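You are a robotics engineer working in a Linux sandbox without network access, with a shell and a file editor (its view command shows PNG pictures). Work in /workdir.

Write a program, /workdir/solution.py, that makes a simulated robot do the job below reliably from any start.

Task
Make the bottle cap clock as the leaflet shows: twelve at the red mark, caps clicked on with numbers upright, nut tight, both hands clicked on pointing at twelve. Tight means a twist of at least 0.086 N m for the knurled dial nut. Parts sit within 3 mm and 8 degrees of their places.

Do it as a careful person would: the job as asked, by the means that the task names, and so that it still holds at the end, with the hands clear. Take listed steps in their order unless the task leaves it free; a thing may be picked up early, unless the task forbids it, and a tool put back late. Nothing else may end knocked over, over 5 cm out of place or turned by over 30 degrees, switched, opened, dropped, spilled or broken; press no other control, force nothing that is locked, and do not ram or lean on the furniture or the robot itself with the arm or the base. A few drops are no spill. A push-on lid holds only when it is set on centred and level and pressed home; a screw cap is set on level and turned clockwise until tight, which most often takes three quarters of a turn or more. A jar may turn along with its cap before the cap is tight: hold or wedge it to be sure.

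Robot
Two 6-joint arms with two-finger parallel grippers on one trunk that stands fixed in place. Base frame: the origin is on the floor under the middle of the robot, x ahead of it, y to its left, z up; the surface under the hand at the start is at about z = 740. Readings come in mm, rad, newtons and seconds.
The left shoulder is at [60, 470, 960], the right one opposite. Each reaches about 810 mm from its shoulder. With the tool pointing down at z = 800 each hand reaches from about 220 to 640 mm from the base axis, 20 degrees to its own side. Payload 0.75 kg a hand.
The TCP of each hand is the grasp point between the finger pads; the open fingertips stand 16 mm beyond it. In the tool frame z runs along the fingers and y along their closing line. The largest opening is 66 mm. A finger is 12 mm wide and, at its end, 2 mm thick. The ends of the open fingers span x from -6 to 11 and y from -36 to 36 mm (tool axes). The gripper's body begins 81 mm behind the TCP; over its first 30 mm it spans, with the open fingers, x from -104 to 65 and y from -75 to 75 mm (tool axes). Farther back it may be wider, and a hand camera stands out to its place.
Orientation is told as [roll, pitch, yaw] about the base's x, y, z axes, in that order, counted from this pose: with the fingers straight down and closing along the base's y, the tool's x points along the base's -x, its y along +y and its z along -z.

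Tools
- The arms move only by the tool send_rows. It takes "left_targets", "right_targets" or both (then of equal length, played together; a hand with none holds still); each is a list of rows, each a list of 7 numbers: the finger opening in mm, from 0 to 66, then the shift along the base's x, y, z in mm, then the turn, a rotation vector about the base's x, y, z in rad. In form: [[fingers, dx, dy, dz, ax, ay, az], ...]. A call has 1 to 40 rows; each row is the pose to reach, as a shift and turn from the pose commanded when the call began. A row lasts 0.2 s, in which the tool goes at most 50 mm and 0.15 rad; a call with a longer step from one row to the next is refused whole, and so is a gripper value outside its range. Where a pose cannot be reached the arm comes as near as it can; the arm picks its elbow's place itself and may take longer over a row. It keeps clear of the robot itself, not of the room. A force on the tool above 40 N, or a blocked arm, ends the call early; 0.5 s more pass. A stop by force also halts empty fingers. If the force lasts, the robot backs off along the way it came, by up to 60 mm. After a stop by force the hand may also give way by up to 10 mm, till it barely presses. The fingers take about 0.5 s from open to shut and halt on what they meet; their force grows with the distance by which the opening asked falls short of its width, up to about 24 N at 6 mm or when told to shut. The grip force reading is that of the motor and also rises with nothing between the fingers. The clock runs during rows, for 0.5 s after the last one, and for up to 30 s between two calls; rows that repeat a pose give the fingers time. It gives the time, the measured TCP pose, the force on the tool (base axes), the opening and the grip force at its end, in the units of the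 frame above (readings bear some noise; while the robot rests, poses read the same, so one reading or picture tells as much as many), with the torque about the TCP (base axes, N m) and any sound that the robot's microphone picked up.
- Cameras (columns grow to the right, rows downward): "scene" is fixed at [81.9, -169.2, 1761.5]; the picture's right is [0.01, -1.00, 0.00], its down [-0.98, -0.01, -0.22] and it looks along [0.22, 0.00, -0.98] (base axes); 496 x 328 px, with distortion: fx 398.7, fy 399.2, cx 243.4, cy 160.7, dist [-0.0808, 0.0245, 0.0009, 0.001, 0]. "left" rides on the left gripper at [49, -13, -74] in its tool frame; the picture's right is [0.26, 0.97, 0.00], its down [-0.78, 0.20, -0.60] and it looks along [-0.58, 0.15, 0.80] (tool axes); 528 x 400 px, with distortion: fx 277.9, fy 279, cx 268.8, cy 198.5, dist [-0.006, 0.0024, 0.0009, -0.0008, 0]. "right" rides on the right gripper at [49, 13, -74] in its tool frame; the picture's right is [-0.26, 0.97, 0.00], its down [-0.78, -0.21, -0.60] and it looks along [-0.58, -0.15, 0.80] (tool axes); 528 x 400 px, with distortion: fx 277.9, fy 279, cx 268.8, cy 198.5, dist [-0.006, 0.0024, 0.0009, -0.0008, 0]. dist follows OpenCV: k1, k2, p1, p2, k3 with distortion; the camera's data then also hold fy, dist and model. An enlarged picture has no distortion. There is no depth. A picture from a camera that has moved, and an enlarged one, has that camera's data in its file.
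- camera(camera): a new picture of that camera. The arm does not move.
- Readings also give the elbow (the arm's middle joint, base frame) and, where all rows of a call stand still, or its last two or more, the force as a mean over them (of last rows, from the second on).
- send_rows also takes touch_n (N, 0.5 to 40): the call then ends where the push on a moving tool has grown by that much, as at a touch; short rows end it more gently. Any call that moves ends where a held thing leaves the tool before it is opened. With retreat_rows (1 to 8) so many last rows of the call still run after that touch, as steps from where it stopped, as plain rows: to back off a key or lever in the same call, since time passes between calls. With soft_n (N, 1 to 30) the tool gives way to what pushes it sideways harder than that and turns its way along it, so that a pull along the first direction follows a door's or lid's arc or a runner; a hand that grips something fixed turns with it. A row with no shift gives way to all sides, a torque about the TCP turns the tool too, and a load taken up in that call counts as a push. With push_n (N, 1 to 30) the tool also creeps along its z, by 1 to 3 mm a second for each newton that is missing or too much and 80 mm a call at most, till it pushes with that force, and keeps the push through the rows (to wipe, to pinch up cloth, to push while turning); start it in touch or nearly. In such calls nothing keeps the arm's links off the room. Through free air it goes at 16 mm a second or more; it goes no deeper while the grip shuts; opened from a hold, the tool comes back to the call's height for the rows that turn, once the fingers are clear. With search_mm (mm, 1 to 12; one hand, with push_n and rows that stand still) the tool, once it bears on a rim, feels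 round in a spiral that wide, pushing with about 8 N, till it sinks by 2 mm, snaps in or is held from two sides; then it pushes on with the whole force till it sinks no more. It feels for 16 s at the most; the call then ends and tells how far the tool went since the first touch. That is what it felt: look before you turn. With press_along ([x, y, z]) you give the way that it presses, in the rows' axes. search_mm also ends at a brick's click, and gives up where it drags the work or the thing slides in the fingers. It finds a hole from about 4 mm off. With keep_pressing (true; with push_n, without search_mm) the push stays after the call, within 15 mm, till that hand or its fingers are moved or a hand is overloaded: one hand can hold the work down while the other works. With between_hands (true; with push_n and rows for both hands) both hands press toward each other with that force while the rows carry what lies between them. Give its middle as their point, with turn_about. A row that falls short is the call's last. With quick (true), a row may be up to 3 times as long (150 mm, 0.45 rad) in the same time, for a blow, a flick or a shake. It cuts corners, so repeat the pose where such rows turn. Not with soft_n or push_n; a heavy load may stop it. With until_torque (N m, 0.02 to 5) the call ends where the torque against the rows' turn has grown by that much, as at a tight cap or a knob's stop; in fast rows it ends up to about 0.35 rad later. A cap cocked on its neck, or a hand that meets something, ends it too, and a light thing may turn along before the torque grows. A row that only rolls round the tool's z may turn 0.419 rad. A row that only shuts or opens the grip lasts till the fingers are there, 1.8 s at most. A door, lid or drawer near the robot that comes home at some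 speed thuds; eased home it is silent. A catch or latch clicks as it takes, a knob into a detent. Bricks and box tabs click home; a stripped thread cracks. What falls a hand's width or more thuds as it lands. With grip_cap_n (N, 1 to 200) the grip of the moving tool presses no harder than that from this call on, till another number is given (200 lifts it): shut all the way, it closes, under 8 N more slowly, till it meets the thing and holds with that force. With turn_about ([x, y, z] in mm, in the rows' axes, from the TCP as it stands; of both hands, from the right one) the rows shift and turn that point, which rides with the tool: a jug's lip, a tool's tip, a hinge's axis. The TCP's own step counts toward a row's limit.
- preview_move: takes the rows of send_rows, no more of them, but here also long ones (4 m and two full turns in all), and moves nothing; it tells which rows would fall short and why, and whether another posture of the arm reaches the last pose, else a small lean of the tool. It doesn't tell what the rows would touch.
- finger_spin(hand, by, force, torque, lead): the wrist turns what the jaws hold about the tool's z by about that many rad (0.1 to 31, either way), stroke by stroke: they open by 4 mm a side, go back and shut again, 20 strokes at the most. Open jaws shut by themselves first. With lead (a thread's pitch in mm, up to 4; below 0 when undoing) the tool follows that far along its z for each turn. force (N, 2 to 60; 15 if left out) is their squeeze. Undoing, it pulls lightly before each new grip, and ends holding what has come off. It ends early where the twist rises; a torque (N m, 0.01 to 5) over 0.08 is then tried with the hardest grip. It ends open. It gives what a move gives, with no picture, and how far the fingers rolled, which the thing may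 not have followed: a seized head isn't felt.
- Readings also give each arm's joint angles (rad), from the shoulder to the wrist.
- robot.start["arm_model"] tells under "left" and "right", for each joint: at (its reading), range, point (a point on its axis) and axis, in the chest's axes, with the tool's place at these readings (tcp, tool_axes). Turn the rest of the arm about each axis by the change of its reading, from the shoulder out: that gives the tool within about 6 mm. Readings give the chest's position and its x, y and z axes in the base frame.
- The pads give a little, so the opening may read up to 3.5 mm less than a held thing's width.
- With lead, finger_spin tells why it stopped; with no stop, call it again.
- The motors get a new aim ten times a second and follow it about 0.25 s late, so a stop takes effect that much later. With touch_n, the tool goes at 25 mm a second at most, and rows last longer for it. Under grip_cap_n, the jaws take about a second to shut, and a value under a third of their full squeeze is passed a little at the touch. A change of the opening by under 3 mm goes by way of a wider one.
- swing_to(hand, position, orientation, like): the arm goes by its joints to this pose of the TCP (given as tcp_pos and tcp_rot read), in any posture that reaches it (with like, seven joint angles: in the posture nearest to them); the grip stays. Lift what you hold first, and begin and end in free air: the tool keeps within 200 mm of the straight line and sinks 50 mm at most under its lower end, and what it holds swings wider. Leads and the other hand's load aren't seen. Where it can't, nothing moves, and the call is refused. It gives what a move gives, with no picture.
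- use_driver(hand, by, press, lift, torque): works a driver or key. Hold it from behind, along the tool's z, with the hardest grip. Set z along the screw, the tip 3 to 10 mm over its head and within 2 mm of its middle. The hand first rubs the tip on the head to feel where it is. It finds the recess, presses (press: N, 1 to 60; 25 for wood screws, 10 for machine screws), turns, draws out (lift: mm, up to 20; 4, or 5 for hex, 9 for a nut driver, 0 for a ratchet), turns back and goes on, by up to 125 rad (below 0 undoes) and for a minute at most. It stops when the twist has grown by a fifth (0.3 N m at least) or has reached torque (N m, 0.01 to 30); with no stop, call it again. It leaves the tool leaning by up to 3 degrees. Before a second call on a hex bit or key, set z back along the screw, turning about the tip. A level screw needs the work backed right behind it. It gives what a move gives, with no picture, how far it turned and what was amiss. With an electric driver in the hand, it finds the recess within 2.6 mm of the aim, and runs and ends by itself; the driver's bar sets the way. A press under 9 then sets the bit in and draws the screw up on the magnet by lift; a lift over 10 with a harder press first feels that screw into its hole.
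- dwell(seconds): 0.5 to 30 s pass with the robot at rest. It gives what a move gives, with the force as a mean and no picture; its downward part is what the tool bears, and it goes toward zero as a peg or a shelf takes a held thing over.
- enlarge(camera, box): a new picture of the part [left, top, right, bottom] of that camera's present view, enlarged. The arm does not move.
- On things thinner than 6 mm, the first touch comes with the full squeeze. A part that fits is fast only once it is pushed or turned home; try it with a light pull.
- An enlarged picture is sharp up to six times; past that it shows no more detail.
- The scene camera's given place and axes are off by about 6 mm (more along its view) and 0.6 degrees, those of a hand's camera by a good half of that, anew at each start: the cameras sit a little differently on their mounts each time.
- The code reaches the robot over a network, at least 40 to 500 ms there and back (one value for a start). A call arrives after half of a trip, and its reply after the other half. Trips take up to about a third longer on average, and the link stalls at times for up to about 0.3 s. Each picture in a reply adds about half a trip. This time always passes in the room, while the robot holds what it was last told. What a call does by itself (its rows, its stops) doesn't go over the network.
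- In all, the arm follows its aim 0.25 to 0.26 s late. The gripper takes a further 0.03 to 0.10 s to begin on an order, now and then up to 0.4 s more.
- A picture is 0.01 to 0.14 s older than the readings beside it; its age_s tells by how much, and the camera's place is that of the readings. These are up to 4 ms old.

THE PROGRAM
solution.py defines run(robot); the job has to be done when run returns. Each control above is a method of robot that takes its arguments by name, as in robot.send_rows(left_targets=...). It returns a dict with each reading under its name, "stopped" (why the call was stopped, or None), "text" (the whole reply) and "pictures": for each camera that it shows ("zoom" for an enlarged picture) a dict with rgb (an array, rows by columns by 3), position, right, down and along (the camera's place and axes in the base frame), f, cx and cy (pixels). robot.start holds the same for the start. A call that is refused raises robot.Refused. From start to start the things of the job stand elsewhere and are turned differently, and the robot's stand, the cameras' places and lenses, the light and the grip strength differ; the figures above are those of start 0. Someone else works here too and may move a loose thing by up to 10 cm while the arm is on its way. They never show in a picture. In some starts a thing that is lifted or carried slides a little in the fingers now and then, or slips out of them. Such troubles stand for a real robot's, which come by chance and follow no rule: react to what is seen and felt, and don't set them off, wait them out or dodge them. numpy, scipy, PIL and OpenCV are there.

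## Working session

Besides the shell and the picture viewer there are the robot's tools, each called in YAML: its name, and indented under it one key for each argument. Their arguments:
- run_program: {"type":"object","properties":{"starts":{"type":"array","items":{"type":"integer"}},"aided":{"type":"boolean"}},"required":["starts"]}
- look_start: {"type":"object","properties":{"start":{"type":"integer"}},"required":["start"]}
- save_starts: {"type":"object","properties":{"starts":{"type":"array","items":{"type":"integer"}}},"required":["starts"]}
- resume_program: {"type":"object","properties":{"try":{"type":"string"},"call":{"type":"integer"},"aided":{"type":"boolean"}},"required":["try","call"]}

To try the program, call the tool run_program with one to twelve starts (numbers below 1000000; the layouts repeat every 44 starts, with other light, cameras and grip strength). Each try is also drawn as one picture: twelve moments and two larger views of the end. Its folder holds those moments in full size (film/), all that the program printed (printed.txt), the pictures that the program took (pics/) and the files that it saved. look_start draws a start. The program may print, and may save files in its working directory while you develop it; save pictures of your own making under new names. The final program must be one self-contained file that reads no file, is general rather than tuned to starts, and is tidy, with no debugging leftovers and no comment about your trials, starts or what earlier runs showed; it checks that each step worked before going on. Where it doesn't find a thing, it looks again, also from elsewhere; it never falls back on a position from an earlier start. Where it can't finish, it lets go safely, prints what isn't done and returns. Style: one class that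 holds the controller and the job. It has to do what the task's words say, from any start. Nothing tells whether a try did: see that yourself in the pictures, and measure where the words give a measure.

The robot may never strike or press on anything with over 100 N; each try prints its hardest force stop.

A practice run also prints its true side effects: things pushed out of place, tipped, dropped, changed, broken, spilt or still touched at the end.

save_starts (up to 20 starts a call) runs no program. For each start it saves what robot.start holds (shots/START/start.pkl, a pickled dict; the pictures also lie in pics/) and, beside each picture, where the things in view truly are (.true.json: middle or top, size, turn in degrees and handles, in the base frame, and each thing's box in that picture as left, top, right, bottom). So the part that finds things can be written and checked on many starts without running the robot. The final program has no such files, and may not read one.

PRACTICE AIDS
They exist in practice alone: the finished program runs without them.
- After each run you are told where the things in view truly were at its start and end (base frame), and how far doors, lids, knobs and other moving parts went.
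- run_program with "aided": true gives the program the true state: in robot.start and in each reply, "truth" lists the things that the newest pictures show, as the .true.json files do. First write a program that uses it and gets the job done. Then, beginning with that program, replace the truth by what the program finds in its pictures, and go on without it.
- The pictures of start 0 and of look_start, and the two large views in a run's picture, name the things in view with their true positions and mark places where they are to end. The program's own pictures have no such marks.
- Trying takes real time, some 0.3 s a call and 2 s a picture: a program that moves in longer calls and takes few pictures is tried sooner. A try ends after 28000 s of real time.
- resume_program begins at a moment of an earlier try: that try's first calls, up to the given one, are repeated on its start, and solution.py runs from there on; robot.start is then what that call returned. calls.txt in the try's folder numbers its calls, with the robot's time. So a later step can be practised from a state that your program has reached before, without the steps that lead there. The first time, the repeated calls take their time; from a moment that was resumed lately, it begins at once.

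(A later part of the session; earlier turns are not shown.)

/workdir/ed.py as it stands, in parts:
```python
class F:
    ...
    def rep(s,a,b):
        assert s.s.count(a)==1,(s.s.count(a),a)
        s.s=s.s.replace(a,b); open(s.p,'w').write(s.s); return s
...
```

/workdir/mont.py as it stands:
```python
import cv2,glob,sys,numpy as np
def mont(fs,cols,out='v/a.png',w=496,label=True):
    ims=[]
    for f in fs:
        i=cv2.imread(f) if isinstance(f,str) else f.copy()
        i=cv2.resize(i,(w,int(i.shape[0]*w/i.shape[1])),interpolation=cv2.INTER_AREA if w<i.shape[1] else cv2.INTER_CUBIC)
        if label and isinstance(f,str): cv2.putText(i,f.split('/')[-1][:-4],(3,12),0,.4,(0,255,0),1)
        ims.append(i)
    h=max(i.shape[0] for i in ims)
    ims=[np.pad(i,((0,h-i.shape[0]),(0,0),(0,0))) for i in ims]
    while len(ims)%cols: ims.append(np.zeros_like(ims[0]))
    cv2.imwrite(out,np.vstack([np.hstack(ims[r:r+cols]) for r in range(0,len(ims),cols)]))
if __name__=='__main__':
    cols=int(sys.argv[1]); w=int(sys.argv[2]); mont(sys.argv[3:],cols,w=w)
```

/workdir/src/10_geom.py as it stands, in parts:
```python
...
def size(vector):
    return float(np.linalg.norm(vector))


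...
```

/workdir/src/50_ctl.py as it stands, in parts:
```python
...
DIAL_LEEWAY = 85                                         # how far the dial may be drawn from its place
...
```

```bash
cd /workdir && cat src/70_steps.py; cat dev/dbg.py dev/full.py; cat mk.sh res.sh ed.py dev/show.py dev/grips.py
```

```text
    # ---- the job

    def bring_dial(self, parts, reach=EASY_REACH, urgent=False):
        """Draws the dial to where it covers none of these parts and their seats are within a reach.

        Unless that is urgent, it has to gain much. For the hands it goes back toward its own place.
        True if the dial was moved.
        """
        dial, shoulders = self.dial(), np.array([arm.shoulder[:2] for arm in self.arms])
        here, gap, reach = dial[:2, 3], 16 + 16 * urgent, reach - 25 * urgent
        home, homing = here - self.drawn, 4 if parts[0].kind == "hand" and not urgent else 0.3
        lying = [part for part in self.parts if not part.done and part.pose is not None and not self.is_on_dial(part.pose)]
        solid = np.array([part.stand[:2, 3] for part in self.parts if part.stand is not None]
                         + [part.pose[:2, 3] for part in lying] + [here + 1000])
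        wanted = [(part.pose[:2, 3], part.radius) for part in parts if any(part is other for other in lying)]
        for part in parts if urgent else []:
            if part.pose is None:
                way = (min(solid - here, key=size) if part.lost_at is None else part.lost_at[:2] - here) + 1e-6
                wanted.append((here + way * min(1, DIAL_RADIUS / size(way)), part.radius))

        def trouble(middle):
            excess = [max(DIAL_RADIUS + radius + gap - size(middle - place), 0) for place, radius in wanted]
            for part in parts:
                reaches = np.linalg.norm(middle + (dial[:3, :3] @ part.seat[:3, 3])[:2] - shoulders, axis=1)
                if not part.hour and any(part is other for other in lying):
                    reaches = reaches[np.linalg.norm(part.pose[:2, 3] - shoulders, axis=1).argmin()]
                excess.append(max(reaches.min() - reach, 0))
            return 3 * size(excess) + 0.1 * size(middle - here) + homing * max(size(middle - home) - 38, 0)

        def is_free(middle):
            distances = np.linalg.norm(np.linspace(here, middle, 6)[:, None] - solid, axis=2)
            return (size(middle - home) <= max(DIAL_LEEWAY, size(here - home))
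                    and min(self.nearest_x, here[0]) <= middle[0] <= max(home[0], here[0])
                    and (distances >= np.minimum(distances[0], STAND_GAP)).all())

        shifts = np.arange(-100, 101, 5)
        best = min(filter(is_free, (here + shift for shift in product(shifts, shifts))), key=trouble)
        debug('bring', here, best, trouble(here), trouble(best), urgent)
        return trouble(best) < trouble(here) - (5 if urgent else 40) and self.move_dial(best)

    def hand_over(self, part):
        """Lays a part on the dial's face, from where it is easier to carry on. False if that gains nothing."""
        dial, handy = self.dial(), self.is_on_dial(part.pose) and self.grip_depth(part)[1] and lean_of(part.pose) < 0.05
        targets = [(cost, place) for cost, place in self.room_on_dial(part)
                   if not handy or cost < self.lay_cost(part.pose) - 0.5]
        plan = targets and self.plan(part, targets)
        if not plan:
            return False
        arm, grip, target = plan
        debug('hand over', part.name, arm.name, lean_of(grip @ pose(rotation=TOOL_DOWN)), np.degrees(yaw_of(target)))
        self.pick(arm, part, grip)
        self.find_dial([arm])
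        self.set_down(arm, self.dial() @ invert(dial) @ target)
        return True

    def carry(self, part):
        """Carries a part toward its seat. Gives its pose relative to the seat if it has been put there."""
        seats = [part.seat @ pose(rotation=about_z(k * np.pi / 6)) for k in range(12 if is_round(part) else 1)]
        plan = self.plan(part, [(0, self.dial() @ seat) for seat in seats])
        if plan is None:
            if part.hour and self.hand_over(part) or self.bring_dial([part], urgent=True) or self.hand_over(part):
                return None
            raise Setback(f"no arm can carry the {part.name} to its place")
        arm, grip, target = plan
        debug('plan', part.name, arm.name, lean_of(grip @ pose(rotation=TOOL_DOWN)), np.degrees(yaw_of(part.pose @ grip @ pose(rotation=TOOL_DOWN))))
        target = invert(self.dial()) @ target
        self.pick(arm, part, grip)
        self.put_on(arm, target)
        return self.misplacement(arm, part)

    def advance(self, part):
        """Takes the next steps with a part. True once it is seen, and heard or felt, to be fast in its place."""
        if not self.dial_known:
            self.find_dial()
        if part.pose is None:
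            self.survey([part], part.lost_at)
        if part.pose is None:
            self.bring_dial([part], urgent=True)
            raise Setback(f"the {part.name} is nowhere to be seen")
        if is_overturned(part.pose):
            self.turn_over(part)
            return False
        error = invert(self.dial() @ part.seat) @ part.pose
        if not is_near_seat(part, error) or part.presses >= 2 and not part.clicked:
            error = self.carry(part)
        if is_near_seat(part, error) and part.kind == "nut":
            self.tighten(part)
            return True
        if is_near_seat(part, error) and not is_fast(part, error):
            error = self.misplacement(self.press_home(part), part)
        return is_fast(part, error)

    def recover(self):
        """Empties the hands and lifts them after a setback."""
        self.dial_known = False
        for arm in sorted(self.arms, key=self.holds):
            for _ in range(2):
                with suppress(Setback):
                    if self.holds(arm):
                        self.lay_aside(arm)
            if arm.part:
                self.lose(arm.part, apply(self.tool(arm), TIP))
                arm.part = None
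            if not arm.parked:
                self.back_off(arm)

    def persist(self, step, *arguments):
        """Repeats a step until it tells that it is done, starting afresh after each setback."""
        reason = None
        for _ in range(14):
            try:
                if reason:
                    self.recover()
                reason = None
                if step(*arguments):
                    return
            except (Setback, self.robot.Refused) as setback:
                reason = Setback(setback)
                debug('SETBACK', setback)
        raise reason or Setback(f"the {self.in_work.name} does not stay in its place")

    def prepare(self):
        """Gets to know the arms' errors, the dial and the parts."""
        for arm in self.arms:
            self.park(arm)
        for arm in reversed(self.arms):
            if not arm.calibrated:
                self.calibrate(arm)
        self.survey(self.parts)
        rows = sorted(part.pose[0, 3] for part in self.parts if part.hour and part.pose is not None)
        self.nearest_x = rows[2] + 8 if len(rows) > 8 else self.dial()[0, 3]
        return True

    def make_room(self, part):
        """Brings the dial to where the remaining parts of this kind are easy to put on."""
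        if not self.dial_known:
            self.find_dial()
        self.bring_dial([other for other in self.parts if not other.done and other.kind == part.kind])
        return True

    def assemble(self, part):
        self.in_work = part
        self.persist(self.make_room, part)
        self.persist(self.advance, part)
        part.done = True

    def inspect(self):
        """Looks over the finished clock. A part that has left its place counts as not done."""
        self.find_dial()
        for part in self.parts:
            if part.hour or part is self.parts[-1]:
                arm = self.go_to_view(self.place_of(part)[:3, 3] - 25 * UP) if part.done else None
                if arm:
                    part.done = is_fast(part, self.misplacement(arm, part))
        return True

    def withdraw(self):
        """Lets go of everything and takes both hands clear."""
        self.recover()
        for arm in self.arms:
            self.park(arm)
        return True

    def build(self):
        try:
            self.persist(self.prepare)
            for _ in range(2):
                if undone := [part for part in self.parts if not part.done]:
                    for part in undone:
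                        self.assemble(part)
                    self.persist(self.inspect)
        except Setback as reason:
            print(f"Stopped, because {reason}.")
        with suppress(Setback):
            self.persist(self.withdraw)
        undone = [part.name for part in self.parts if not part.done]
        print(f"Not done: {', '.join(undone)}." if undone else "The clock is made.")


def run(robot):
    ClockBuilder(robot).build()

import pickle, time as _time, os
np.set_printoptions(precision=2,suppress=True,linewidth=200)
LOG=[]; SPY=None; OUT=open('trace.txt','w',buffering=1)
def say(*a,loud=False):
    print(*a,file=OUT)
    if loud: print(*a)
def debug(tag,*a,view=None,arm=None,part=None,fit=None,**kw):
    if tag is not None: say(f'{SPY.t:.0f}s #{SPY.n}',tag,*[round(float(x),2) if isinstance(x,float) else x for x in a],loud=tag in('SETBACK','END'))
    if view is not None:
        c=SPY.c; pic=dict(SPY.pic); pic['rgb']=cv2.imencode('.png',pic['rgb'])[1]
        LOG.append(dict(tag=tag or ('part' if part else 'survey'),n=SPY.n,pic=pic,C=c.camera(arm,view),mount=c.mount(arm),D=c.dial(),width=arm.width,arm=arm.name,name=part and part.name,F=fit and fit.frame,counts=fit and fit.counts,**kw))
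class Spy:
    def __init__(s,rb): s.rb=rb; s.start=rb.start; s.Refused=rb.Refused; s.n=0; s.pic=None; s.t=0; s.truth=None; s.replies=[]; s.c=None
    def __getattr__(s,name):
        def call(**kw):
            r=getattr(s.rb,name)(**kw); s.n+=1; s.t=r.get('time',s.t)
            if r.get('pictures'): s.pic=list(r['pictures'].values())[0]
            if r.get('truth'): s.truth=r['truth']
            s.replies.append((name,{k:v for k,v in kw.items()},{k:v for k,v in r.items() if k not in('pictures','truth')}))
            ex=[l for l in r['text'].split('\n') if not l.startswith(('left_','right_','chest','time','taken','stops so far')) and 'joints allow' not in l and 'of its own' not in l]
            if (ex or r['stopped']): say(f'  [{s.n}] {name}',ex)
            return r
        return call
def snapshot(c):
    d={k:v for k,v in c.__dict__.items() if k not in('robot','reply')}; outs=[p.outline for p in c.parts]
    for p in c.parts: p.outline=None
    pickle.dump(d,open(f'state_{SPY.n}.pkl','wb'))
    for p,o in zip(c.parts,outs): p.outline=o
def restore(rb,run,n):
    c=ClockBuilder.__new__(ClockBuilder); c.__dict__.update(pickle.load(open(f'/workdir/runs/{run}/state_{n}.pkl','rb'))); c.robot=rb; rb.n=n
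    for p,f in zip(c.parts,make_parts()):
        for k,v in f.__dict__.items():
            if k not in('pose','done'): setattr(p,k,v)
    c.pin.heights=(0,0,0)
    return c
_assemble=ClockBuilder.assemble
def _asm(c,part):
    snapshot(c); debug('=====',part.name); _assemble(c,part)
ClockBuilder.assemble=_asm
RESUME=None
def run(robot):
    global SPY
    SPY=rb=Spy(robot); rb.c=c=restore(rb,*RESUME) if RESUME else ClockBuilder(rb)
    try: body(c,rb)
    finally: pickle.dump(LOG,open('log.pkl','wb')); pickle.dump(rb.replies,open('replies.pkl','wb'))
def body(c,rb): c.build()
#!/bin/bash
cd /workdir; cat src/[0-9]*.py "$@" > solution.py; python3 -c "import solution"
#!/bin/bash
# res.sh RUN CALL extras...
cd /workdir; r=$1; n=$2; shift 2; echo "RESUME=('$r',$n)" > /tmp/res.py; ./mk.sh dev/dbg.py "$@" /tmp/res.py; rm -f trace.txt
class F:
    def __init__(s,p): s.p='/workdir/src/'+p; s.s=open(s.p).read()
    def rep(s,a,b):
        assert s.s.count(a)==1,(s.s.count(a),a)
        s.s=s.s.replace(a,b); open(s.p,'w').write(s.s); return s
    def between(s,a,b,new):
        i=s.s.index(a); j=s.s.index(b,i); s.s=s.s[:i]+new+s.s[j:]; open(s.p,'w').write(s.s); return s
import sys; sys.path.insert(0,'/workdir'); sys.path.insert(0,'/workdir/dev')
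from t2 import *
def load(run):
    log=[e for e in pickle.load(open(f'runs/{run}/log.pkl','rb')) if 'pic' in e]
    for e in log:
        if e['pic']['rgb'].ndim<3: e['pic']['rgb']=cv2.imdecode(e['pic']['rgb'],1)
    return log
def view_of(e):
    v=make_view(e['pic']); hide_fingers(v,e['mount'],e['width']); return v
if __name__=='__main__':
    log=load(sys.argv[1]); sel=sys.argv[4:]; ims=[]
    for i,e in enumerate(log):
        rng=[s for s in sel if '-' in s]
        if sel and not(e['tag'] in sel or str(e.get('name')) in sel or str(e['n']) in sel or any(int(s.split('-')[0])<=e['n']<=int(s.split('-')[1]) for s in rng)): continue
        im=draw(e['pic'],view_of(e),part_of(e['name']),e['F']) if e.get('F') is not None and e.get('name') else e['pic']['rgb'][::-1,::-1,::-1].copy()
        cv2.putText(im,f"{e['n']} {e['tag']} {e.get('name')}",(4,22),0,.8,(0,255,0),2); ims.append(im)
    mont(ims,int(sys.argv[2]),w=int(sys.argv[3]))
import sys,re,glob
for f in sorted(glob.glob(f'runs/{sys.argv[1]}*/trace.txt')):
    print(f); cur=None
    for l in open(f):
        w=l.split()
        if ' plan ' in l or ' hand over ' in l:
            if cur: print(cur)
            cur=w[1]+' '+' '.join(w[2:])
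        elif cur and 'at grip' in l: cur+=' |g '+w[4][0]+' '+l[l.index('['):].strip()
        elif cur and ' width' in l: cur+=' w'+w[-1]
        elif cur and ' held ' in l and 'heard' not in l and 'thing' not in l and '|h' not in cur: cur+=' |h'+l[l.index('held')+4:].strip()
        elif cur and 'heard' in l: cur+=' '+re.findall("heard: (\w+)",l)[0]
        elif cur and 'SETBACK' in l and '!' not in cur: cur+=' !'+l[l.index('SETBACK')+8:][:28].strip()
        elif cur and 'result' in l: cur+=' |r'+l[l.index('result')+6:].strip()
    print(cur)
```

```bash
cd /workdir && python3 - <<'E'
from ed import F
F('70_steps.py').rep("max(DIAL_LEEWAY, size(here - home))","max(DIAL_LEEWAY + 20 * urgent, size(here - home))")
E
sed -i "s/if k not in('pose','done'): setattr/if k not in('pose','done','stand','lost_at','presses','clicked'): setattr/" dev/dbg.py
./mk.sh dev/dbg.py dev/full.py; rm -f trace.txt
```

```text
(no output)
```

run_program:
  starts: [135,145,164,144,136,152,133,143]

```text
start 135: the program ran to its end; ended at 2292 s after 1474 calls; force stops 0; side effects: none; picture: runs/021_start135/film.png
truly, at the start (base frame, mm): clock dial middle [520.0, -13.0, 773.0], turned -89.0 degrees; brass washer middle [497.0, 292.0, 758.0], turned 91.0 degrees; number one cap middle [516.0, -185.0, 760.0], turned -69.0 degrees; number two cap middle [583.0, 159.0, 760.0], turned -124.0 degrees; number three cap middle [517.0, -250.0, 760.0], turned -81.0 degrees; number four cap middle [443.0, 158.0, 760.0], turned -34.0 degrees; number five cap middle [582.0, 224.0, 760.0], turned -104.0 degrees; number six cap middle [586.0, -185.0, 760.0], turned -59.0 degrees; number seven cap middle [442.0, 223.0, 760.0], turned -149.0 degrees; number eight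 cap middle [587.0, -250.0, 760.0], turned -77.0 degrees; number nine cap middle [513.0, 159.0, 760.0], turned -114.0 degrees; number ten cap middle [446.0, -186.0, 760.0], turned -49.0 degrees; number eleven cap middle [447.0, -251.0, 760.0], turned -97.0 degrees; number twelve cap middle [512.0, 224.0, 760.0], turned -134.0 degrees; knurled dial nut middle [567.0, 292.0, 758.0], turned 91.0 degrees; hour hand middle [474.0, -319.0, 760.0], turned -89.0 degrees
truly, at the end (base frame, mm): clock dial middle [467.0, -32.0, 773.0], turned -86.0 degrees; number one cap middle [551.0, -73.0, 778.0], turned -87.0 degrees; number three cap middle [473.0, -125.0, 778.0], turned -87.0 degrees; number four cap middle [425.0, -116.0, 778.0], turned -87.0 degrees; number five cap middle [389.0, -84.0, 778.0], turned -87.0 degrees; number six cap middle [373.0, -38.0, 778.0], turned -87.0 degrees; number nine cap middle [460.0, 62.0, 778.0], turned -88.0 degrees; number ten cap middle [508.0, 53.0, 778.0], turned -87.0 degrees; number eleven cap middle [545.0, 21.0, 778.0], turned -85.0 degrees; number twelve cap middle [560.0, -25.0, 778.0], turned -87.0 degrees; knurled dial nut middle [467.0, -32.0, 780.0], turned 71.0 degrees; hour hand middle [483.0, -30.0, 787.0], turned -86.0 degrees; minute hand middle [494.0, -30.0, 793.0], turned -87.0 degrees; teal t-shirt middle [709.0, -528.0, 776.0], its own corners (two of the hem, then the upper outer ends) [[705.0, -449.0, 745.0], [713.0, -521.0, 745.0], [611.0, -577.0, 745.0], [786.0, -473.0, 745.0]], the middle of its top edge [686.0, -612.0, 749.0], 20% lying open; shirt basket middle [700.0, -525.0, 765.0], turned -180.0 degrees
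392s #209 SETBACK the cap 12 cannot be brought to its place with this grip
669s #392 SETBACK stopped in row 8 (right hand): the held thing left the tool; the commanded pose is now the measured one
723s #430 SETBACK stopped in row 6 (right hand): the held thing left the tool; the commanded pose is now the measured one
The clock is made.

start 145: the program ran to its end; ended at 1850 s after 1115 calls; force stops 0; side effects: none; picture: runs/021_start145/film.png
truly, at the start (base frame, mm): clock dial middle [510.0, -25.0, 773.0], turned -90.0 degrees; brass washer middle [487.0, 280.0, 758.0], turned 90.0 degrees; number one cap middle [506.0, -197.0, 760.0], turned -70.0 degrees; number two cap middle [573.0, 148.0, 760.0], turned -125.0 degrees; number three cap middle [507.0, -262.0, 760.0], turned -82.0 degrees; number four cap middle [433.0, 147.0, 760.0], turned -35.0 degrees; number five cap middle [573.0, 213.0, 760.0], turned -105.0 degrees; number six cap middle [576.0, -196.0, 760.0], turned -60.0 degrees; number seven cap middle [433.0, 212.0, 760.0], turned -150.0 degrees; number eight cap middle [577.0, -261.0, 760.0], turned -78.0 degrees; number nine cap middle [503.0, 147.0, 760.0], turned -115.0 degrees; number ten cap middle [436.0, -197.0, 760.0], turned -50.0 degrees; number eleven cap middle [437.0, -262.0, 760.0], turned -98.0 degrees; number twelve cap middle [503.0, 212.0, 760.0], turned -135.0 degrees; knurled dial nut middle [557.0, 281.0, 758.0], turned 90.0 degrees; hour hand middle [463.0, -330.0, 760.0], turned -90.0 degrees
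truly, at the end (base frame, mm): clock dial middle [440.0, -66.0, 773.0], turned -87.0 degrees; number one cap middle [524.0, -108.0, 778.0], turned -87.0 degrees; number two cap middle [491.0, -144.0, 778.0], turned -86.0 degrees; number three cap middle [445.0, -160.0, 778.0], turned -86.0 degrees; number four cap middle [398.0, -150.0, 778.0], turned -86.0 degrees; number five cap middle [361.0, -118.0, 778.0], turned -87.0 degrees; number six cap middle [346.0, -72.0, 778.0], turned -89.0 degrees; number seven cap middle [356.0, -24.0, 778.0], turned -87.0 degrees; number eight cap middle [388.0, 13.0, 778.0], turned -87.0 degrees; number nine cap middle [434.0, 28.0, 778.0], turned -87.0 degrees; number ten cap middle [482.0, 18.0, 778.0], turned -91.0 degrees; number eleven cap middle [518.0, -14.0, 778.0], turned -87.0 degrees; number twelve cap middle [533.0, -60.0, 778.0], turned -86.0 degrees; knurled dial nut middle [440.0, -66.0, 780.0], turned 31.0 degrees; hour hand middle [456.0, -65.0, 787.0], turned -87.0 degrees; minute hand middle [467.0, -64.0, 793.0], turned -87.0 degrees
The clock is made.

start 164: the program ran to its end; ended at 576 s after 290 calls; force stops 0; side effects: none; picture: runs/021_start164/film.png
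truly, at the start (base frame, mm): clock dial middle [525.0, -25.0, 773.0], turned -90.0 degrees; brass washer middle [505.0, 280.0, 758.0], turned 90.0 degrees; number one cap middle [520.0, -197.0, 760.0], turned -70.0 degrees; number two cap middle [590.0, 147.0, 760.0], turned -125.0 degrees; number three cap middle [520.0, -262.0, 760.0], turned -82.0 degrees; number four cap middle [450.0, 147.0, 760.0], turned -35.0 degrees; number five cap middle [590.0, 212.0, 760.0], turned -105.0 degrees; number six cap middle [590.0, -197.0, 760.0], turned -60.0 degrees; number seven cap middle [450.0, 212.0, 760.0], turned -150.0 degrees; number eight cap middle [590.0, -262.0, 760.0], turned -78.0 degrees; number nine cap middle [520.0, 147.0, 760.0], turned -115.0 degrees; number ten cap middle [450.0, -197.0, 760.0], turned -50.0 degrees; number eleven cap middle [450.0, -262.0, 760.0], turned -98.0 degrees; number twelve cap middle [520.0, 212.0, 760.0], turned -135.0 degrees; knurled dial nut middle [575.0, 280.0, 758.0], turned 90.0 degrees; hour hand middle [476.0, -330.0, 760.0], turned -90.0 degrees
truly, at the end (base frame, mm): clock dial middle [458.0, -55.0, 773.0], turned -96.0 degrees; number two cap middle [590.0, 147.0, 760.0], turned -125.0 degrees; number three cap middle [520.0, -262.0, 760.0], turned -82.0 degrees; number four cap middle [450.0, 147.0, 760.0], turned -35.0 degrees; number five cap middle [590.0, 212.0, 760.0], turned -105.0 degrees; number seven cap middle [450.0, 212.0, 760.0], turned -150.0 degrees; number eight cap middle [590.0, -262.0, 760.0], turned -78.0 degrees; number nine cap middle [520.0, 147.0, 760.0], turned -115.0 degrees; number ten cap middle [450.0, -197.0, 760.0], turned -50.0 degrees; number twelve cap middle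 [442.0, -17.0, 778.0], turned -96.0 degrees; knurled dial nut middle [575.0, 280.0, 758.0], turned 90.0 degrees; hour hand middle [476.0, -330.0, 760.0], turned -90.0 degrees; minute hand middle [582.0, -330.0, 760.0], turned -90.0 degrees; teal t-shirt middle [709.0, -528.0, 776.0], its own corners (two of the hem, then the upper outer ends) [[705.0, -449.0, 745.0], [713.0, -521.0, 745.0], [611.0, -577.0, 745.0], [786.0, -473.0, 745.0]], the middle of its top edge [686.0, -612.0, 749.0], 20% lying open; shirt basket middle [700.0, -525.0, 765.0], turned -180.0 degrees
353s #171 SETBACK the cap 12 is not where it was
370s #180 SETBACK the cap 12 is not where it was
387s #190 SETBACK the cap 12 is not where it was
403s #200 SETBACK the cap 12 is not where it was
423s #210 SETBACK the cap 12 is not where it was
442s #220 SETBACK the cap 12 is not where it was
459s #230 SETBACK the cap 12 is not where it was
479s #240 SETBACK the cap 12 is not where it was
498s #250 SETBACK the cap 12 is not where it was
513s #259 SETBACK the cap 12 is not where it was
528s #268 SETBACK the cap 12 is not where it was
547s #277 SETBACK the cap 12 is not where it was
566s #286 SETBACK the cap 12 is not where it was
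Stopped, because the cap 12 is not where it was.
Not done: cap 12, cap 1, cap 2, cap 3, cap 4, cap 5, cap 6, cap 7, cap 8, cap 9, cap 10, cap 11, washer, nut, hour hand, minute hand.

start 144: the program ran to its end; ended at 1738 s after 1104 calls; force stops 0; side effects: none; picture: runs/021_start144/film.png
truly, at the start (base frame, mm): clock dial middle [476.0, -8.0, 773.0], turned -179.0 degrees; brass washer middle [502.0, 311.0, 758.0], turned 90.0 degrees; number one cap middle [519.0, -166.0, 760.0], turned -70.0 degrees; number two cap middle [588.0, 178.0, 760.0], turned -125.0 degrees; number three cap middle [519.0, -231.0, 760.0], turned -82.0 degrees; number four cap middle [448.0, 178.0, 760.0], turned -35.0 degrees; number five cap middle [587.0, 243.0, 760.0], turned -105.0 degrees; number six cap middle [589.0, -166.0, 760.0], turned -60.0 degrees; number seven cap middle [447.0, 243.0, 760.0], turned -150.0 degrees; number eight cap middle [589.0, -231.0, 760.0], turned -78.0 degrees; number nine cap middle [518.0, 178.0, 760.0], turned -115.0 degrees; number ten cap middle [449.0, -166.0, 760.0], turned -50.0 degrees; number eleven cap middle [449.0, -231.0, 760.0], turned -98.0 degrees; number twelve cap middle [517.0, 243.0, 760.0], turned -135.0 degrees; knurled dial nut middle [572.0, 311.0, 758.0], turned 90.0 degrees; hour hand middle [475.0, -299.0, 760.0], turned -90.0 degrees
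truly, at the end (base frame, mm): clock dial middle [446.0, 40.0, 773.0], turned 177.0 degrees; number one cap middle [395.0, -38.0, 778.0], turned 174.0 degrees; number two cap middle [362.0, -2.0, 778.0], turned 177.0 degrees; number three cap middle [352.0, 45.0, 778.0], turned 177.0 degrees; number six cap middle [451.0, 134.0, 778.0], turned 177.0 degrees; number seven cap middle [497.0, 119.0, 778.0], turned 177.0 degrees; number eight cap middle [530.0, 83.0, 778.0], turned 177.0 degrees; number nine cap middle [540.0, 36.0, 778.0], turned 178.0 degrees; number ten cap middle [525.0, -11.0, 778.0], turned 177.0 degrees; number eleven cap middle [488.0, -43.0, 778.0], turned 177.0 degrees; number twelve cap middle [441.0, -53.0, 778.0], turned 177.0 degrees; knurled dial nut middle [446.0, 40.0, 780.0], turned 20.0 degrees; hour hand middle [445.0, 25.0, 787.0], turned 177.0 degrees; minute hand middle [444.0, 14.0, 793.0], turned 177.0 degrees; teal t-shirt middle [709.0, -528.0, 776.0], its own corners (two of the hem, then the upper outer ends) [[705.0, -449.0, 745.0], [713.0, -521.0, 745.0], [611.0, -577.0, 745.0], [786.0, -473.0, 745.0]], the middle of its top edge [686.0, -612.0, 749.0], 20% lying open; shirt basket middle [700.0, -525.0, 765.0], turned -180.0 degrees
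The clock is made.

start 136: the program ran to its end; ended at 2251 s after 1299 calls; force stops 0; side effects: none; picture: runs/021_start136/film.png
truly, at the start (base frame, mm): clock dial middle [407.0, -16.0, 773.0], turned -7.0 degrees; brass washer middle [452.0, 290.0, 758.0], turned 91.0 degrees; number one cap middle [475.0, -186.0, 760.0], turned -69.0 degrees; number two cap middle [539.0, 159.0, 760.0], turned -124.0 degrees; number three cap middle [476.0, -251.0, 760.0], turned -81.0 degrees; number four cap middle [399.0, 156.0, 760.0], turned -34.0 degrees; number five cap middle [538.0, 224.0, 760.0], turned -104.0 degrees; number six cap middle [545.0, -185.0, 760.0], turned -59.0 degrees; number seven cap middle [398.0, 221.0, 760.0], turned -149.0 degrees; number eight cap middle [546.0, -250.0, 760.0], turned -77.0 degrees; number nine cap middle [469.0, 157.0, 760.0], turned -114.0 degrees; number ten cap middle [405.0, -188.0, 760.0], turned -49.0 degrees; number eleven cap middle [406.0, -253.0, 760.0], turned -97.0 degrees; number twelve cap middle [468.0, 222.0, 760.0], turned -134.0 degrees; knurled dial nut middle [522.0, 291.0, 758.0], turned 91.0 degrees; hour hand middle [433.0, -320.0, 760.0], turned -89.0 degrees
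truly, at the end (base frame, mm): clock dial middle [399.0, -31.0, 773.0], turned -17.0 degrees; number one cap middle [469.0, 33.0, 778.0], turned -17.0 degrees; number two cap middle [491.0, -10.0, 778.0], turned -17.0 degrees; number three cap middle [489.0, -59.0, 778.0], turned -17.0 degrees; number four cap middle [463.0, -100.0, 778.0], turned -17.0 degrees; number five cap middle [420.0, -123.0, 778.0], turned -16.0 degrees; number six cap middle [372.0, -121.0, 778.0], turned -13.0 degrees; number seven cap middle [330.0, -95.0, 778.0], turned -18.0 degrees; number eight cap middle [308.0, -52.0, 778.0], turned -14.0 degrees; number nine cap middle [310.0, -3.0, 778.0], turned -17.0 degrees; number ten cap middle [336.0, 38.0, 778.0], turned -18.0 degrees; number eleven cap middle [379.0, 61.0, 778.0], turned -16.0 degrees; number twelve cap middle [427.0, 59.0, 778.0], turned -19.0 degrees; knurled dial nut middle [399.0, -31.0, 780.0], turned 7.0 degrees; hour hand middle [404.0, -16.0, 787.0], turned -17.0 degrees; minute hand middle [408.0, -5.0, 793.0], turned -17.0 degrees
432s #206 SETBACK the dial cannot be made out from close by
844s #467 SETBACK the cap 4 is not where it was
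874s #478 SETBACK the cap 4 is not where it was
The clock is made.

start 152: the program ran to its end; ended at 1834 s after 1202 calls; force stops 0; side effects: none; picture: runs/021_start152/film.png
truly, at the start (base frame, mm): clock dial middle [452.0, -79.0, 773.0], turned -175.0 degrees; brass washer middle [448.0, 229.0, 758.0], turned 89.0 degrees; number one cap middle [457.0, -248.0, 760.0], turned -71.0 degrees; number two cap middle [531.0, 95.0, 760.0], turned -126.0 degrees; number three cap middle [456.0, -313.0, 760.0], turned -83.0 degrees; number four cap middle [391.0, 97.0, 760.0], turned -36.0 degrees; number five cap middle [532.0, 160.0, 760.0], turned -106.0 degrees; number six cap middle [527.0, -249.0, 760.0], turned -61.0 degrees; number seven cap middle [392.0, 162.0, 760.0], turned -151.0 degrees; number eight cap middle [526.0, -314.0, 760.0], turned -79.0 degrees; number nine cap middle [461.0, 96.0, 760.0], turned -116.0 degrees; number ten cap middle [387.0, -247.0, 760.0], turned -51.0 degrees; number eleven cap middle [386.0, -312.0, 760.0], turned -99.0 degrees; number twelve cap middle [462.0, 161.0, 760.0], turned -136.0 degrees; knurled dial nut middle [518.0, 229.0, 758.0], turned 89.0 degrees; hour hand middle [411.0, -380.0, 760.0], turned -91.0 degrees
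truly, at the end (base frame, mm): clock dial middle [420.0, -82.0, 773.0], turned -179.0 degrees; number one cap middle [374.0, -164.0, 778.0], turned -179.0 degrees; number two cap middle [339.0, -130.0, 778.0], turned -180.0 degrees; number three cap middle [326.0, -83.0, 778.0], turned -180.0 degrees; number four cap middle [338.0, -36.0, 778.0], turned -180.0 degrees; number five cap middle [372.0, -1.0, 778.0], turned 180.0 degrees; number six cap middle [419.0, 12.0, 778.0], turned -179.0 degrees; number seven cap middle [466.0, 0.0, 778.0], turned -180.0 degrees; number eight cap middle [501.0, -34.0, 778.0], turned -179.0 degrees; number nine cap middle [514.0, -80.0, 778.0], turned -180.0 degrees; number ten cap middle [502.0, -128.0, 778.0], turned -178.0 degrees; number eleven cap middle [468.0, -162.0, 778.0], turned -180.0 degrees; number twelve cap middle [421.0, -176.0, 778.0], turned -179.0 degrees; knurled dial nut middle [420.0, -82.0, 780.0], turned -9.0 degrees; hour hand middle [420.0, -98.0, 787.0], turned -179.0 degrees; minute hand middle [420.0, -109.0, 793.0], turned -180.0 degrees
989s #667 SETBACK the cap 11 is no longer between the fingers
The clock is made.

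start 133: the program ran to its end; ended at 1220 s after 590 calls; force stops 0; side effects: none; picture: runs/021_start133/film.png
truly, at the start (base frame, mm): clock dial middle [480.0, -110.0, 773.0], turned -90.0 degrees; brass washer middle [458.0, 194.0, 758.0], turned 90.0 degrees; number one cap middle [476.0, -282.0, 760.0], turned -70.0 degrees; number two cap middle [544.0, 62.0, 760.0], turned -125.0 degrees; number three cap middle [476.0, -347.0, 760.0], turned -82.0 degrees; number four cap middle [404.0, 61.0, 760.0], turned -35.0 degrees; number five cap middle [544.0, 127.0, 760.0], turned -105.0 degrees; number six cap middle [546.0, -282.0, 760.0], turned -60.0 degrees; number seven cap middle [404.0, 126.0, 760.0], turned -150.0 degrees; number eight cap middle [546.0, -347.0, 760.0], turned -78.0 degrees; number nine cap middle [474.0, 61.0, 760.0], turned -115.0 degrees; number ten cap middle [406.0, -283.0, 760.0], turned -50.0 degrees; number eleven cap middle [406.0, -348.0, 760.0], turned -98.0 degrees; number twelve cap middle [474.0, 126.0, 760.0], turned -135.0 degrees; knurled dial nut middle [528.0, 195.0, 758.0], turned 90.0 degrees; hour hand middle [432.0, -416.0, 760.0], turned -90.0 degrees
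truly, at the end (base frame, mm): clock dial middle [480.0, -110.0, 773.0], turned -90.0 degrees; brass washer middle [458.0, 194.0, 758.0], turned 90.0 degrees; number one cap middle [476.0, -282.0, 760.0], turned -70.0 degrees; number two cap middle [544.0, 62.0, 760.0], turned -125.0 degrees; number three cap middle [476.0, -347.0, 760.0], turned -82.0 degrees; number four cap middle [404.0, 61.0, 760.0], turned -35.0 degrees; number five cap middle [544.0, 127.0, 760.0], turned -105.0 degrees; number six cap middle [546.0, -282.0, 760.0], turned -60.0 degrees; number seven cap middle [404.0, 126.0, 760.0], turned -150.0 degrees; number eight cap middle [546.0, -347.0, 760.0], turned -78.0 degrees; number nine cap middle [474.0, 61.0, 760.0], turned -115.0 degrees; number ten cap middle [406.0, -283.0, 760.0], turned -50.0 degrees; number eleven cap middle [406.0, -348.0, 760.0], turned -98.0 degrees; number twelve cap middle [474.0, 126.0, 760.0], turned -135.0 degrees; knurled dial nut middle [528.0, 195.0, 758.0], turned 90.0 degrees; hour hand middle [432.0, -416.0, 760.0], turned -90.0 degrees
172s #80 SETBACK the left arm's pictures of the dial do not agree
252s #119 SETBACK the left arm's pictures of the dial do not agree
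332s #158 SETBACK the left arm's pictures of the dial do not agree
411s #197 SETBACK the left arm's pictures of the dial do not agree
491s #236 SETBACK the left arm's pictures of the dial do not agree
571s #275 SETBACK the left arm's pictures of the dial do not agree
651s #314 SETBACK the left arm's pictures of the dial do not agree
731s #353 SETBACK the left arm's pictures of the dial do not agree
811s #392 SETBACK the left arm's pictures of the dial do not agree
891s #431 SETBACK the left arm's pictures of the dial do not agree
971s #470 SETBACK the left arm's pictures of the dial do not agree
1050s #509 SETBACK the left arm's pictures of the dial do not agree
1130s #548 SETBACK the left arm's pictures of the dial do not agree
1211s #587 SETBACK the left arm's pictures of the dial do not agree
Stopped, because the left arm's pictures of the dial do not agree.
Not done: cap 12, cap 1, cap 2, cap 3, cap 4, cap 5, cap 6, cap 7, cap 8, cap 9, cap 10, cap 11, washer, nut, hour hand, minute hand.

start 143: the program ran to its end; ended at 1435 s after 985 calls; force stops 0; side effects: none; picture: runs/021_start143/film.png
truly, at the start (base frame, mm): clock dial middle [418.0, -125.0, 773.0], turned -91.0 degrees; brass washer middle [405.0, 181.0, 758.0], turned 89.0 degrees; number one cap middle [409.0, -297.0, 760.0], turned -71.0 degrees; number two cap middle [486.0, 46.0, 760.0], turned -126.0 degrees; number three cap middle [407.0, -361.0, 760.0], turned -83.0 degrees; number four cap middle [347.0, 49.0, 760.0], turned -36.0 degrees; number five cap middle [488.0, 111.0, 760.0], turned -106.0 degrees; number six cap middle [479.0, -298.0, 760.0], turned -61.0 degrees; number seven cap middle [348.0, 114.0, 760.0], turned -151.0 degrees; number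 eight cap middle [477.0, -363.0, 760.0], turned -79.0 degrees; number nine cap middle [416.0, 47.0, 760.0], turned -116.0 degrees; number ten cap middle [339.0, -295.0, 760.0], turned -51.0 degrees; number eleven cap middle [337.0, -360.0, 760.0], turned -99.0 degrees; number twelve cap middle [418.0, 112.0, 760.0], turned -136.0 degrees; knurled dial nut middle [475.0, 179.0, 758.0], turned 89.0 degrees; hour hand middle [362.0, -428.0, 760.0], turned -91.0 degrees
truly, at the end (base frame, mm): clock dial middle [379.0, -102.0, 773.0], turned -93.0 degrees; brass washer middle [378.0, -101.0, 776.0], turned 17.0 degrees; number one cap middle [457.0, -153.0, 778.0], turned -94.0 degrees; number two cap middle [421.0, -186.0, 778.0], turned -94.0 degrees; number three cap middle [373.0, -196.0, 778.0], turned -93.0 degrees; number four cap middle [327.0, -180.0, 778.0], turned -98.0 degrees; number five cap middle [295.0, -144.0, 778.0], turned -94.0 degrees; number six cap middle [285.0, -96.0, 778.0], turned -92.0 degrees; number seven cap middle [300.0, -50.0, 778.0], turned -94.0 degrees; number eight cap middle [337.0, -18.0, 778.0], turned -93.0 degrees; number nine cap middle [384.0, -8.0, 778.0], turned -95.0 degrees; number ten cap middle [430.0, -23.0, 778.0], turned -95.0 degrees; number eleven cap middle [463.0, -60.0, 778.0], turned -92.0 degrees; number twelve cap middle [473.0, -107.0, 778.0], turned -92.0 degrees; knurled dial nut middle [379.0, -102.0, 780.0], turned -40.0 degrees; hour hand middle [395.0, -103.0, 787.0], turned -93.0 degrees
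The clock is made.
```

```bash
cd /workdir && head -c 9000 runs/021_start164/trace.txt
```

```text
13s #6 dial moved [34.36 25.62  0.76] -0.97 [(83, 89), (17, 20), (87, 87), (27, 27), (16, 17), (155, 166)]
63s #28 calibrated right 2 [0.6 0.4 0.5 0.6 0.3 0.3 0.7 1.  0.7 0.5 0.3] [484.95 -22.69 775.77  -0.03]
127s #54 calibrated left 2 [0.3 0.3 0.7 0.7 0.4 0.8 0.7 0.6 0.5 0.8 0.2] [481.59 -19.97 776.72  -0.02]
131s #57 found cap 12 [528.68 209.75 765.28] 0.0
131s #58 found cap 9 [528.69 144.05 764.59] 0.0
131s #59 found cap 7 [458.28 209.87 764.15] 0.0
131s #60 found cap 5 [600.18 209.32 763.71] 0.0
131s #62 found washer [513.63 277.65 760.86] 0.0
131s #62 survey left [476.59 220.03 764.22] ['cap 1', 'cap 2', 'cap 3', 'cap 4', 'cap 6', 'cap 8', 'cap 10', 'cap 11', 'nut', 'hour hand', 'minute hand']
147s #65 found cap 4 [459.05 144.22 763.33] 0.0
147s #67 survey left [406.59 220.03 764.22] ['cap 1', 'cap 2', 'cap 3', 'cap 6', 'cap 8', 'cap 10', 'cap 11', 'nut', 'hour hand', 'minute hand']
160s #71 found cap 1 [ 525.85 -199.05  764.73] 0.0
160s #72 found cap 8 [ 596.57 -265.2   763.8 ] 0.0
160s #73 found cap 11 [ 454.91 -264.29  764.14] 0.0
160s #74 found cap 3 [ 525.48 -264.75  764.7 ] 0.0
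160s #75 found cap 6 [ 596.1  -199.61  765.04] 0.0
160s #76 found hour hand [ 464.72 -332.58  764.49] 0.0
160s #76 survey right [ 476.59 -249.97  764.22] ['cap 2', 'cap 10', 'nut', 'minute hand']
175s #79 found cap 10 [ 455.66 -198.89  764.04] 0.0
175s #79 survey right [ 406.59 -249.97  764.22] ['cap 2', 'nut', 'minute hand']
181s #82 found minute hand [ 560.13 -333.05  763.53] 0.0
181s #82 survey right [ 476.59 -329.97  764.22] ['cap 2', 'nut']
185s #84 survey right [ 406.59 -329.97  764.22] ['cap 2', 'nut']
192s #88 found nut [585.17 277.16 762.24] 0.0
192s #88 survey left [476.59 300.03 764.22] ['cap 2']
195s #90 survey left [406.59 300.03 764.22] ['cap 2']
199s #92 survey left [476.59 110.03 764.22] ['cap 2']
202s #94 survey left [406.59 110.03 764.22] ['cap 2']
210s #97 survey right [ 476.59 -149.97  764.22] ['cap 2']
212s #99 survey right [ 406.59 -149.97  764.22] ['cap 2']
216s #102 survey right [476.59 -19.97 764.22] ['cap 2']
220s #104 survey right [406.59 -19.97 764.22] ['cap 2']
229s #108 found cap 2 [599.09 143.4  765.07] 0.0
229s #108 survey left [541.59 220.03 764.22] []
229s #108 ===== cap 12
229s #108 bring [481.59 -19.97] [466.59 -59.97] 142.64 87.5 False
257s #121   dragged 2.7 [-16.77 -36.97  -0.37]
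263s #125 dial moved [ 0.23  0.09 -0.13] -6.32 [(70, 70), (20, 20), (83, 83), (24, 24), (15, 15), (134, 136)]
263s #125 hand over cap 12 left 0.3 -6.32
273s #128   seen 22 [-0.13  0.77  0.58] 0.0
280s #133   seen 0 [-0.06  0.08  0.11] 0.01
292s #141   at grip [-0.13  0.55  0.27]
293s #142   width 30.2
300s #145 no dial
303s #147 no dial
307s #149 no dial
311s #151 no dial
314s #153 no dial
325s #157   held 30.2 True [-0.52 -0.32  1.08] [ 2.   -1.58 -0.43]
333s #162    down [0.81 0.4  4.89]
335s #163    down [ 0.49 -0.88  3.53]
337s #164    down [ 1.13 -1.78  3.8 ]
338s #165    down [ 1.56 -1.84  3.71]
342s #167 plan cap 12 right 0.4 53.3
353s #171 SETBACK the cap 12 is not where it was
362s #178 found cap 12 [449.65 -18.84 782.94] 0.0
362s #178 survey right [448.39 -17.96 776.94] []
362s #178 plan cap 12 right 0.4 53.88
370s #180 SETBACK the cap 12 is not where it was
381s #188 found cap 12 [449.61 -18.82 782.95] 0.0
381s #188 survey right [449.65 -18.84 776.95] []
381s #188 plan cap 12 right 0.5 68.59
387s #190 SETBACK the cap 12 is not where it was
398s #198 found cap 12 [449.7  -18.66 782.95] 0.0
398s #198 survey right [449.61 -18.82 776.95] []
398s #198 plan cap 12 right 0.4 53.59
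403s #200 SETBACK the cap 12 is not where it was
414s #208 found cap 12 [449.98 -18.58 782.94] 0.0
414s #208 survey right [449.7  -18.66 776.94] []
414s #208 plan cap 12 right 0.4 53.87
423s #210 SETBACK the cap 12 is not where it was
433s #218 found cap 12 [449.9  -18.92 782.94] 0.0
433s #218 survey right [449.98 -18.58 776.94] []
433s #218 plan cap 12 right 0.5 69.14
442s #220 SETBACK the cap 12 is not where it was
453s #228 found cap 12 [449.77 -18.79 782.95] 0.0
453s #228 survey right [449.9  -18.92 776.95] []
453s #228 plan cap 12 right 0.5 68.56
459s #230 SETBACK the cap 12 is not where it was
470s #238 found cap 12 [449.84 -18.86 782.95] 0.0
470s #238 survey right [449.77 -18.79 776.95] []
470s #238 plan cap 12 right 0.4 54.23
479s #240 SETBACK the cap 12 is not where it was
489s #248 found cap 12 [449.88 -18.8  782.96] 0.0
489s #248 survey right [449.84 -18.86 776.96] []
489s #248 plan cap 12 right 0.4 54.31
498s #250 SETBACK the cap 12 is not where it was
507s #257 found cap 12 [449.9  -18.66 782.96] 0.0
507s #257 survey right [449.88 -18.8  776.96] []
507s #257 plan cap 12 right 0.4 53.53
513s #259 SETBACK the cap 12 is not where it was
522s #266 found cap 12 [449.8  -18.88 782.96] 0.0
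522s #266 survey right [449.9  -18.66 776.96] []
522s #266 plan cap 12 right 0.5 68.55
528s #268 SETBACK the cap 12 is not where it was
537s #275 found cap 12 [449.7  -18.85 782.97] 0.0
537s #275 survey right [449.8  -18.88 776.97] []
537s #275 plan cap 12 right 0.5 68.91
547s #277 SETBACK the cap 12 is not where it was
556s #284 found cap 12 [449.53 -18.8  782.98] 0.0
556s #284 survey right [449.7  -18.85 776.98] []
556s #284 plan cap 12 right 0.5 68.54
566s #286 SETBACK the cap 12 is not where it was
```

```bash
cd /workdir && head -c 5000 runs/021_start133/trace.txt
```

```text
13s #6 no dial
19s #8 dial moved [ 47.22 -69.96   5.18] 2.68 [(48, 50), (8, 8), (57, 57), (15, 15), (10, 10), (97, 102)]
74s #30 calibrated right 2 [0.6 0.2 0.7 0.5 0.1 0.4 0.6 1.1 0.7 0.7 0.2] [ 489.84 -110.15  775.48   -0.  ]
84s #33 no dial
88s #35 no dial
92s #37 no dial
103s #42 dial? [(36, 62), (2, 9), (8, 87), (3, 27), (1, 16), (35, 131)]
103s #42 no dial
116s #47 calibrated left 1 [0.5 0.8 0.2] [ 482.35 -103.16  777.2     0.02]
134s #58 calibrated left 1 [0.5 0.4 0.4 0.6] [ 483.41 -103.9   776.43    0.02]
153s #69 calibrated left 1 [0.5 0.4 0.4 0.5] [ 483.25 -103.71  776.48    0.02]
172s #80 calibrated left 1 [0.6 0.5 0.3 0.7] [ 483.26 -103.69  776.42    0.02]
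172s #80 SETBACK the left arm's pictures of the dial do not agree
199s #92 calibrated left 1 [0.3 0.3 0.5 0.6] [ 482.89 -103.87  777.09    0.02]
217s #101 calibrated left 1 [0.4 0.3 0.5 0.5] [ 482.87 -103.85  777.11    0.02]
234s #110 calibrated left 1 [0.4 0.4 0.5 0.6] [ 482.91 -103.87  777.13    0.02]
252s #119 calibrated left 1 [0.4 0.3 0.4 0.6] [ 482.91 -103.81  777.      0.02]
252s #119 SETBACK the left arm's pictures of the dial do not agree
279s #131 calibrated left 1 [0.3 0.4 0.3 0.6] [ 482.71 -104.05  777.51    0.02]
296s #140 calibrated left 1 [0.4 0.3 0.5 0.6] [ 482.59 -104.03  777.65    0.02]
314s #149 calibrated left 1 [0.4 0.3 0.2 0.5] [ 482.69 -103.98  777.44    0.02]
332s #158 calibrated left 1 [0.3 0.3 0.6 0.6] [ 482.67 -104.1   777.67    0.02]
332s #158 SETBACK the left arm's pictures of the dial do not agree
358s #170 calibrated left 1 [0.3 0.2 0.5 0.4] [ 482.43 -104.16  778.06    0.02]
376s #179 calibrated left 1 [0.4 0.6 0.4 0.5] [ 482.51 -104.24  778.02    0.02]
393s #188 calibrated left 1 [0.3 0.4 0.4 0.3] [ 482.49 -104.19  778.      0.02]
411s #197 calibrated left 1 [0.4 0.4 0.4 0.7] [ 482.46 -104.27  778.11    0.02]
411s #197 SETBACK the left arm's pictures of the dial do not agree
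438s #209 calibrated left 1 [0.3 0.5 0.4 0.5] [ 482.36 -104.41  778.35    0.02]
456s #218 calibrated left 1 [0.3 0.4 0.3 0.8] [ 482.37 -104.42  778.33    0.02]
473s #227 calibrated left 1 [0.3 0.5 0.3 0.4] [ 482.28 -104.35  778.45    0.02]
491s #236 calibrated left 1 [0.2 0.3 0.6 0.5] [ 482.3  -104.38  778.46    0.02]
491s #236 SETBACK the left arm's pictures of the dial do not agree
518s #248 calibrated left 1 [0.3 0.3 0.2 0.5] [ 482.22 -104.49  778.7     0.02]
536s #257 calibrated left 1 [0.2 0.4 0.5 0.5] [ 482.18 -104.5   778.76    0.02]
553s #266 calibrated left 1 [0.4 0.4 0.2 0.4] [ 482.24 -104.49  778.66    0.02]
571s #275 calibrated left 1 [0.4 0.5 0.4 0.6] [ 482.16 -104.49  778.77    0.02]
571s #275 SETBACK the left arm's pictures of the dial do not agree
598s #287 calibrated left 1 [0.1 0.3 0.2 0.6] [ 482.12 -104.59  778.91    0.02]
615s #296 calibrated left 1 [0.3 0.2 0.2 0.5] [ 482.08 -104.55  778.91    0.02]
633s #305 calibrated left 1 [0.3 0.3 0.  0.7] [ 482.11 -104.59  778.91    0.02]
651s #314 calibrated left 1 [0.3 0.3 0.2 0.4] [ 482.12 -104.57  778.85    0.02]
651s #314 SETBACK the left arm's pictures of the dial do not agree
678s #326 calibrated left 1 [0.3 0.4 0.2 0.5] [ 482.06 -104.62  778.94    0.02]
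695s #335 calibrated left 1 [0.2 0.4 0.3 0.5] [ 482.09 -104.64  778.93    0.02]
713s #344 calibrated left 1 [0.3 0.4 0.2 0.4] [ 482.03 -104.63  779.05    0.02]
731s #353 calibrated left 1 [0.3 0.3 0.4 0.8] [ 482.1  -104.65  778.93    0.02]
731s #353 SETBACK the left arm's pictures of the dial do not agree
758s #365 calibrated left 1 [0.3 0.4 0.4 0.5] [ 482.07 -104.69  778.98    0.02]
775s #374 calibrated left 1 [0.3 0.2 0.3 0.4] [ 482.04 -104.7   779.06    0.02]
793s #383 calibrated left 1 [0.3 0.4 0.5 0.5] [ 481.99 -104.71  779.14    0.02]
811s #392 calibrated left 1 [0.2 0.4 0.3 0.6] [ 482.04 -104.75  779.09    0.02]
811s #392 SETBACK the left arm's pictures of the dial do not agree
838s #404 calibrated left 1 [0.  0.4 0.5 0.5] [ 481.99 -104.81  779.23    0.02]
856s #413 calibrated left 1 [0.3 0.2 0.2 0.2] [ 481.98 -104.81  779.23    0.02]
874s #422 calibrated left 1 [0.3 0.5 0.3 0.5] [ 482.01 -104.82  779.18    0.02]
891s #431 calibrated left 1 [0.2 0.5 0.2 0.5] [ 482.01 -104.79  779.15    0.02]
891s #431 SETBACK the left arm's pictures of the dial do not agree
918s #443 calibrated left 1 [0.2 0.3 0.3 0.5] [ 481.97 -104.81  779.2     0.02]
936s #452 calibrated left 1 [0.  0.3 0.4 0.6] [ 482.02 -104.86  779.2     0.02]
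953s #461 calibrated left 1 [0.2 0.3 0.2 0.5] [ 482.05 -104.86  779.13    0.02]
971s #470 calibrated left 1 [0.3 0.3 0.1 0.6] [ 481.96 -104.86  779.29    0.02]
971s #470 SETBACK the left arm's pictures of the dial do not agree
998s #482 calibrated left 1 [0.3 0.3 0.3 0.4] [ 481.9  -104.88  779.4     0.02]
1016s #491 calibrated left 1 [0.3 0.3 0.3 0.4] [ 481.9  -104.89  779.4     0.02]
1033s #500 calibrated left 1 [0.3 0.3 0.4 0.4] [ 481.89 -104.88  779.4     0.02]
1050s #509 calibrated left 1 [0.1 0.3 0.4 0.3] [ 481.91 -104.85  779.35    0.02]
1050s #509 SETBACK the left arm's pictures of the dial do not agr
```

```bash
cd /workdir && python3 dev/show.py 021_start164 4 480 145-190 && cat dev/t2.py
```

```text
import sys; sys.path.insert(0,'/workdir')
import pickle,time
from solution import *
from mont import mont
np.set_printoptions(precision=2,suppress=True,linewidth=200)
def draw(pic,v,part,F):
    im=pic['rgb'][...,::-1].copy()
    for ed in part.outline(invert(F)[:3,3]):
        for px in project(v,apply(F,ed[0])): cv2.circle(im,tuple(np.round(px*16).astype(int)),16,(255,0,255),-1,cv2.LINE_AA,4)
    return im[::-1,::-1].copy()
parts=make_parts()
def part_of(n): return [p for p in parts if p.hour==n or p.name.split()[0]==n or p.name==n][0]
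if __name__=='__main__':
  for s in range(0,46):
    st=pickle.load(open(f'shots/{s}/start.pkl','rb'))
    for n in('left','right'):
        a=make_arm(n,st['arm_model'][n],np.array(st['chest position'])); q=np.array(st[f'{n}_joint angles'])[TURNING_JOINTS]*a.signs
        e=size(forward(a,q)[0][:3,3]-st[f'{n}_tcp_pos'])
        if e>1: print('fk',s,n,e,a.crook)
  log=pickle.load(open('runs/011_start15/log.pkl','rb')); ims=[]
  for i,e in enumerate(log):
    if e['tag']=='shaft': continue
    v=make_view(e['pic']); v.hidden=finger_mask(v,e['mount'],e['width']); p=part_of(e['name']); t=time.time()
    L=invert(e['C'])@pose([*e['p'][:2],763]); f=seek_part(v,p,L,35 if p.kind=='hand' else 15); t=time.time()-t
    oth=[o.name for o in parts if o is not p and o.colour==p.colour and seek_part(v,o,L,15)]
    if f: W=e['C']@f.frame; print(i,p.name,W[:3,3],round(np.degrees(yaw_of(W)),1),f.counts,round(t,2),oth); ims.append(draw(e['pic'],v,p,f.frame))
    else: print(i,p.name,'MISS')
  mont(ims[7:14:2]+ims[-11:-3],4,w=480)
```

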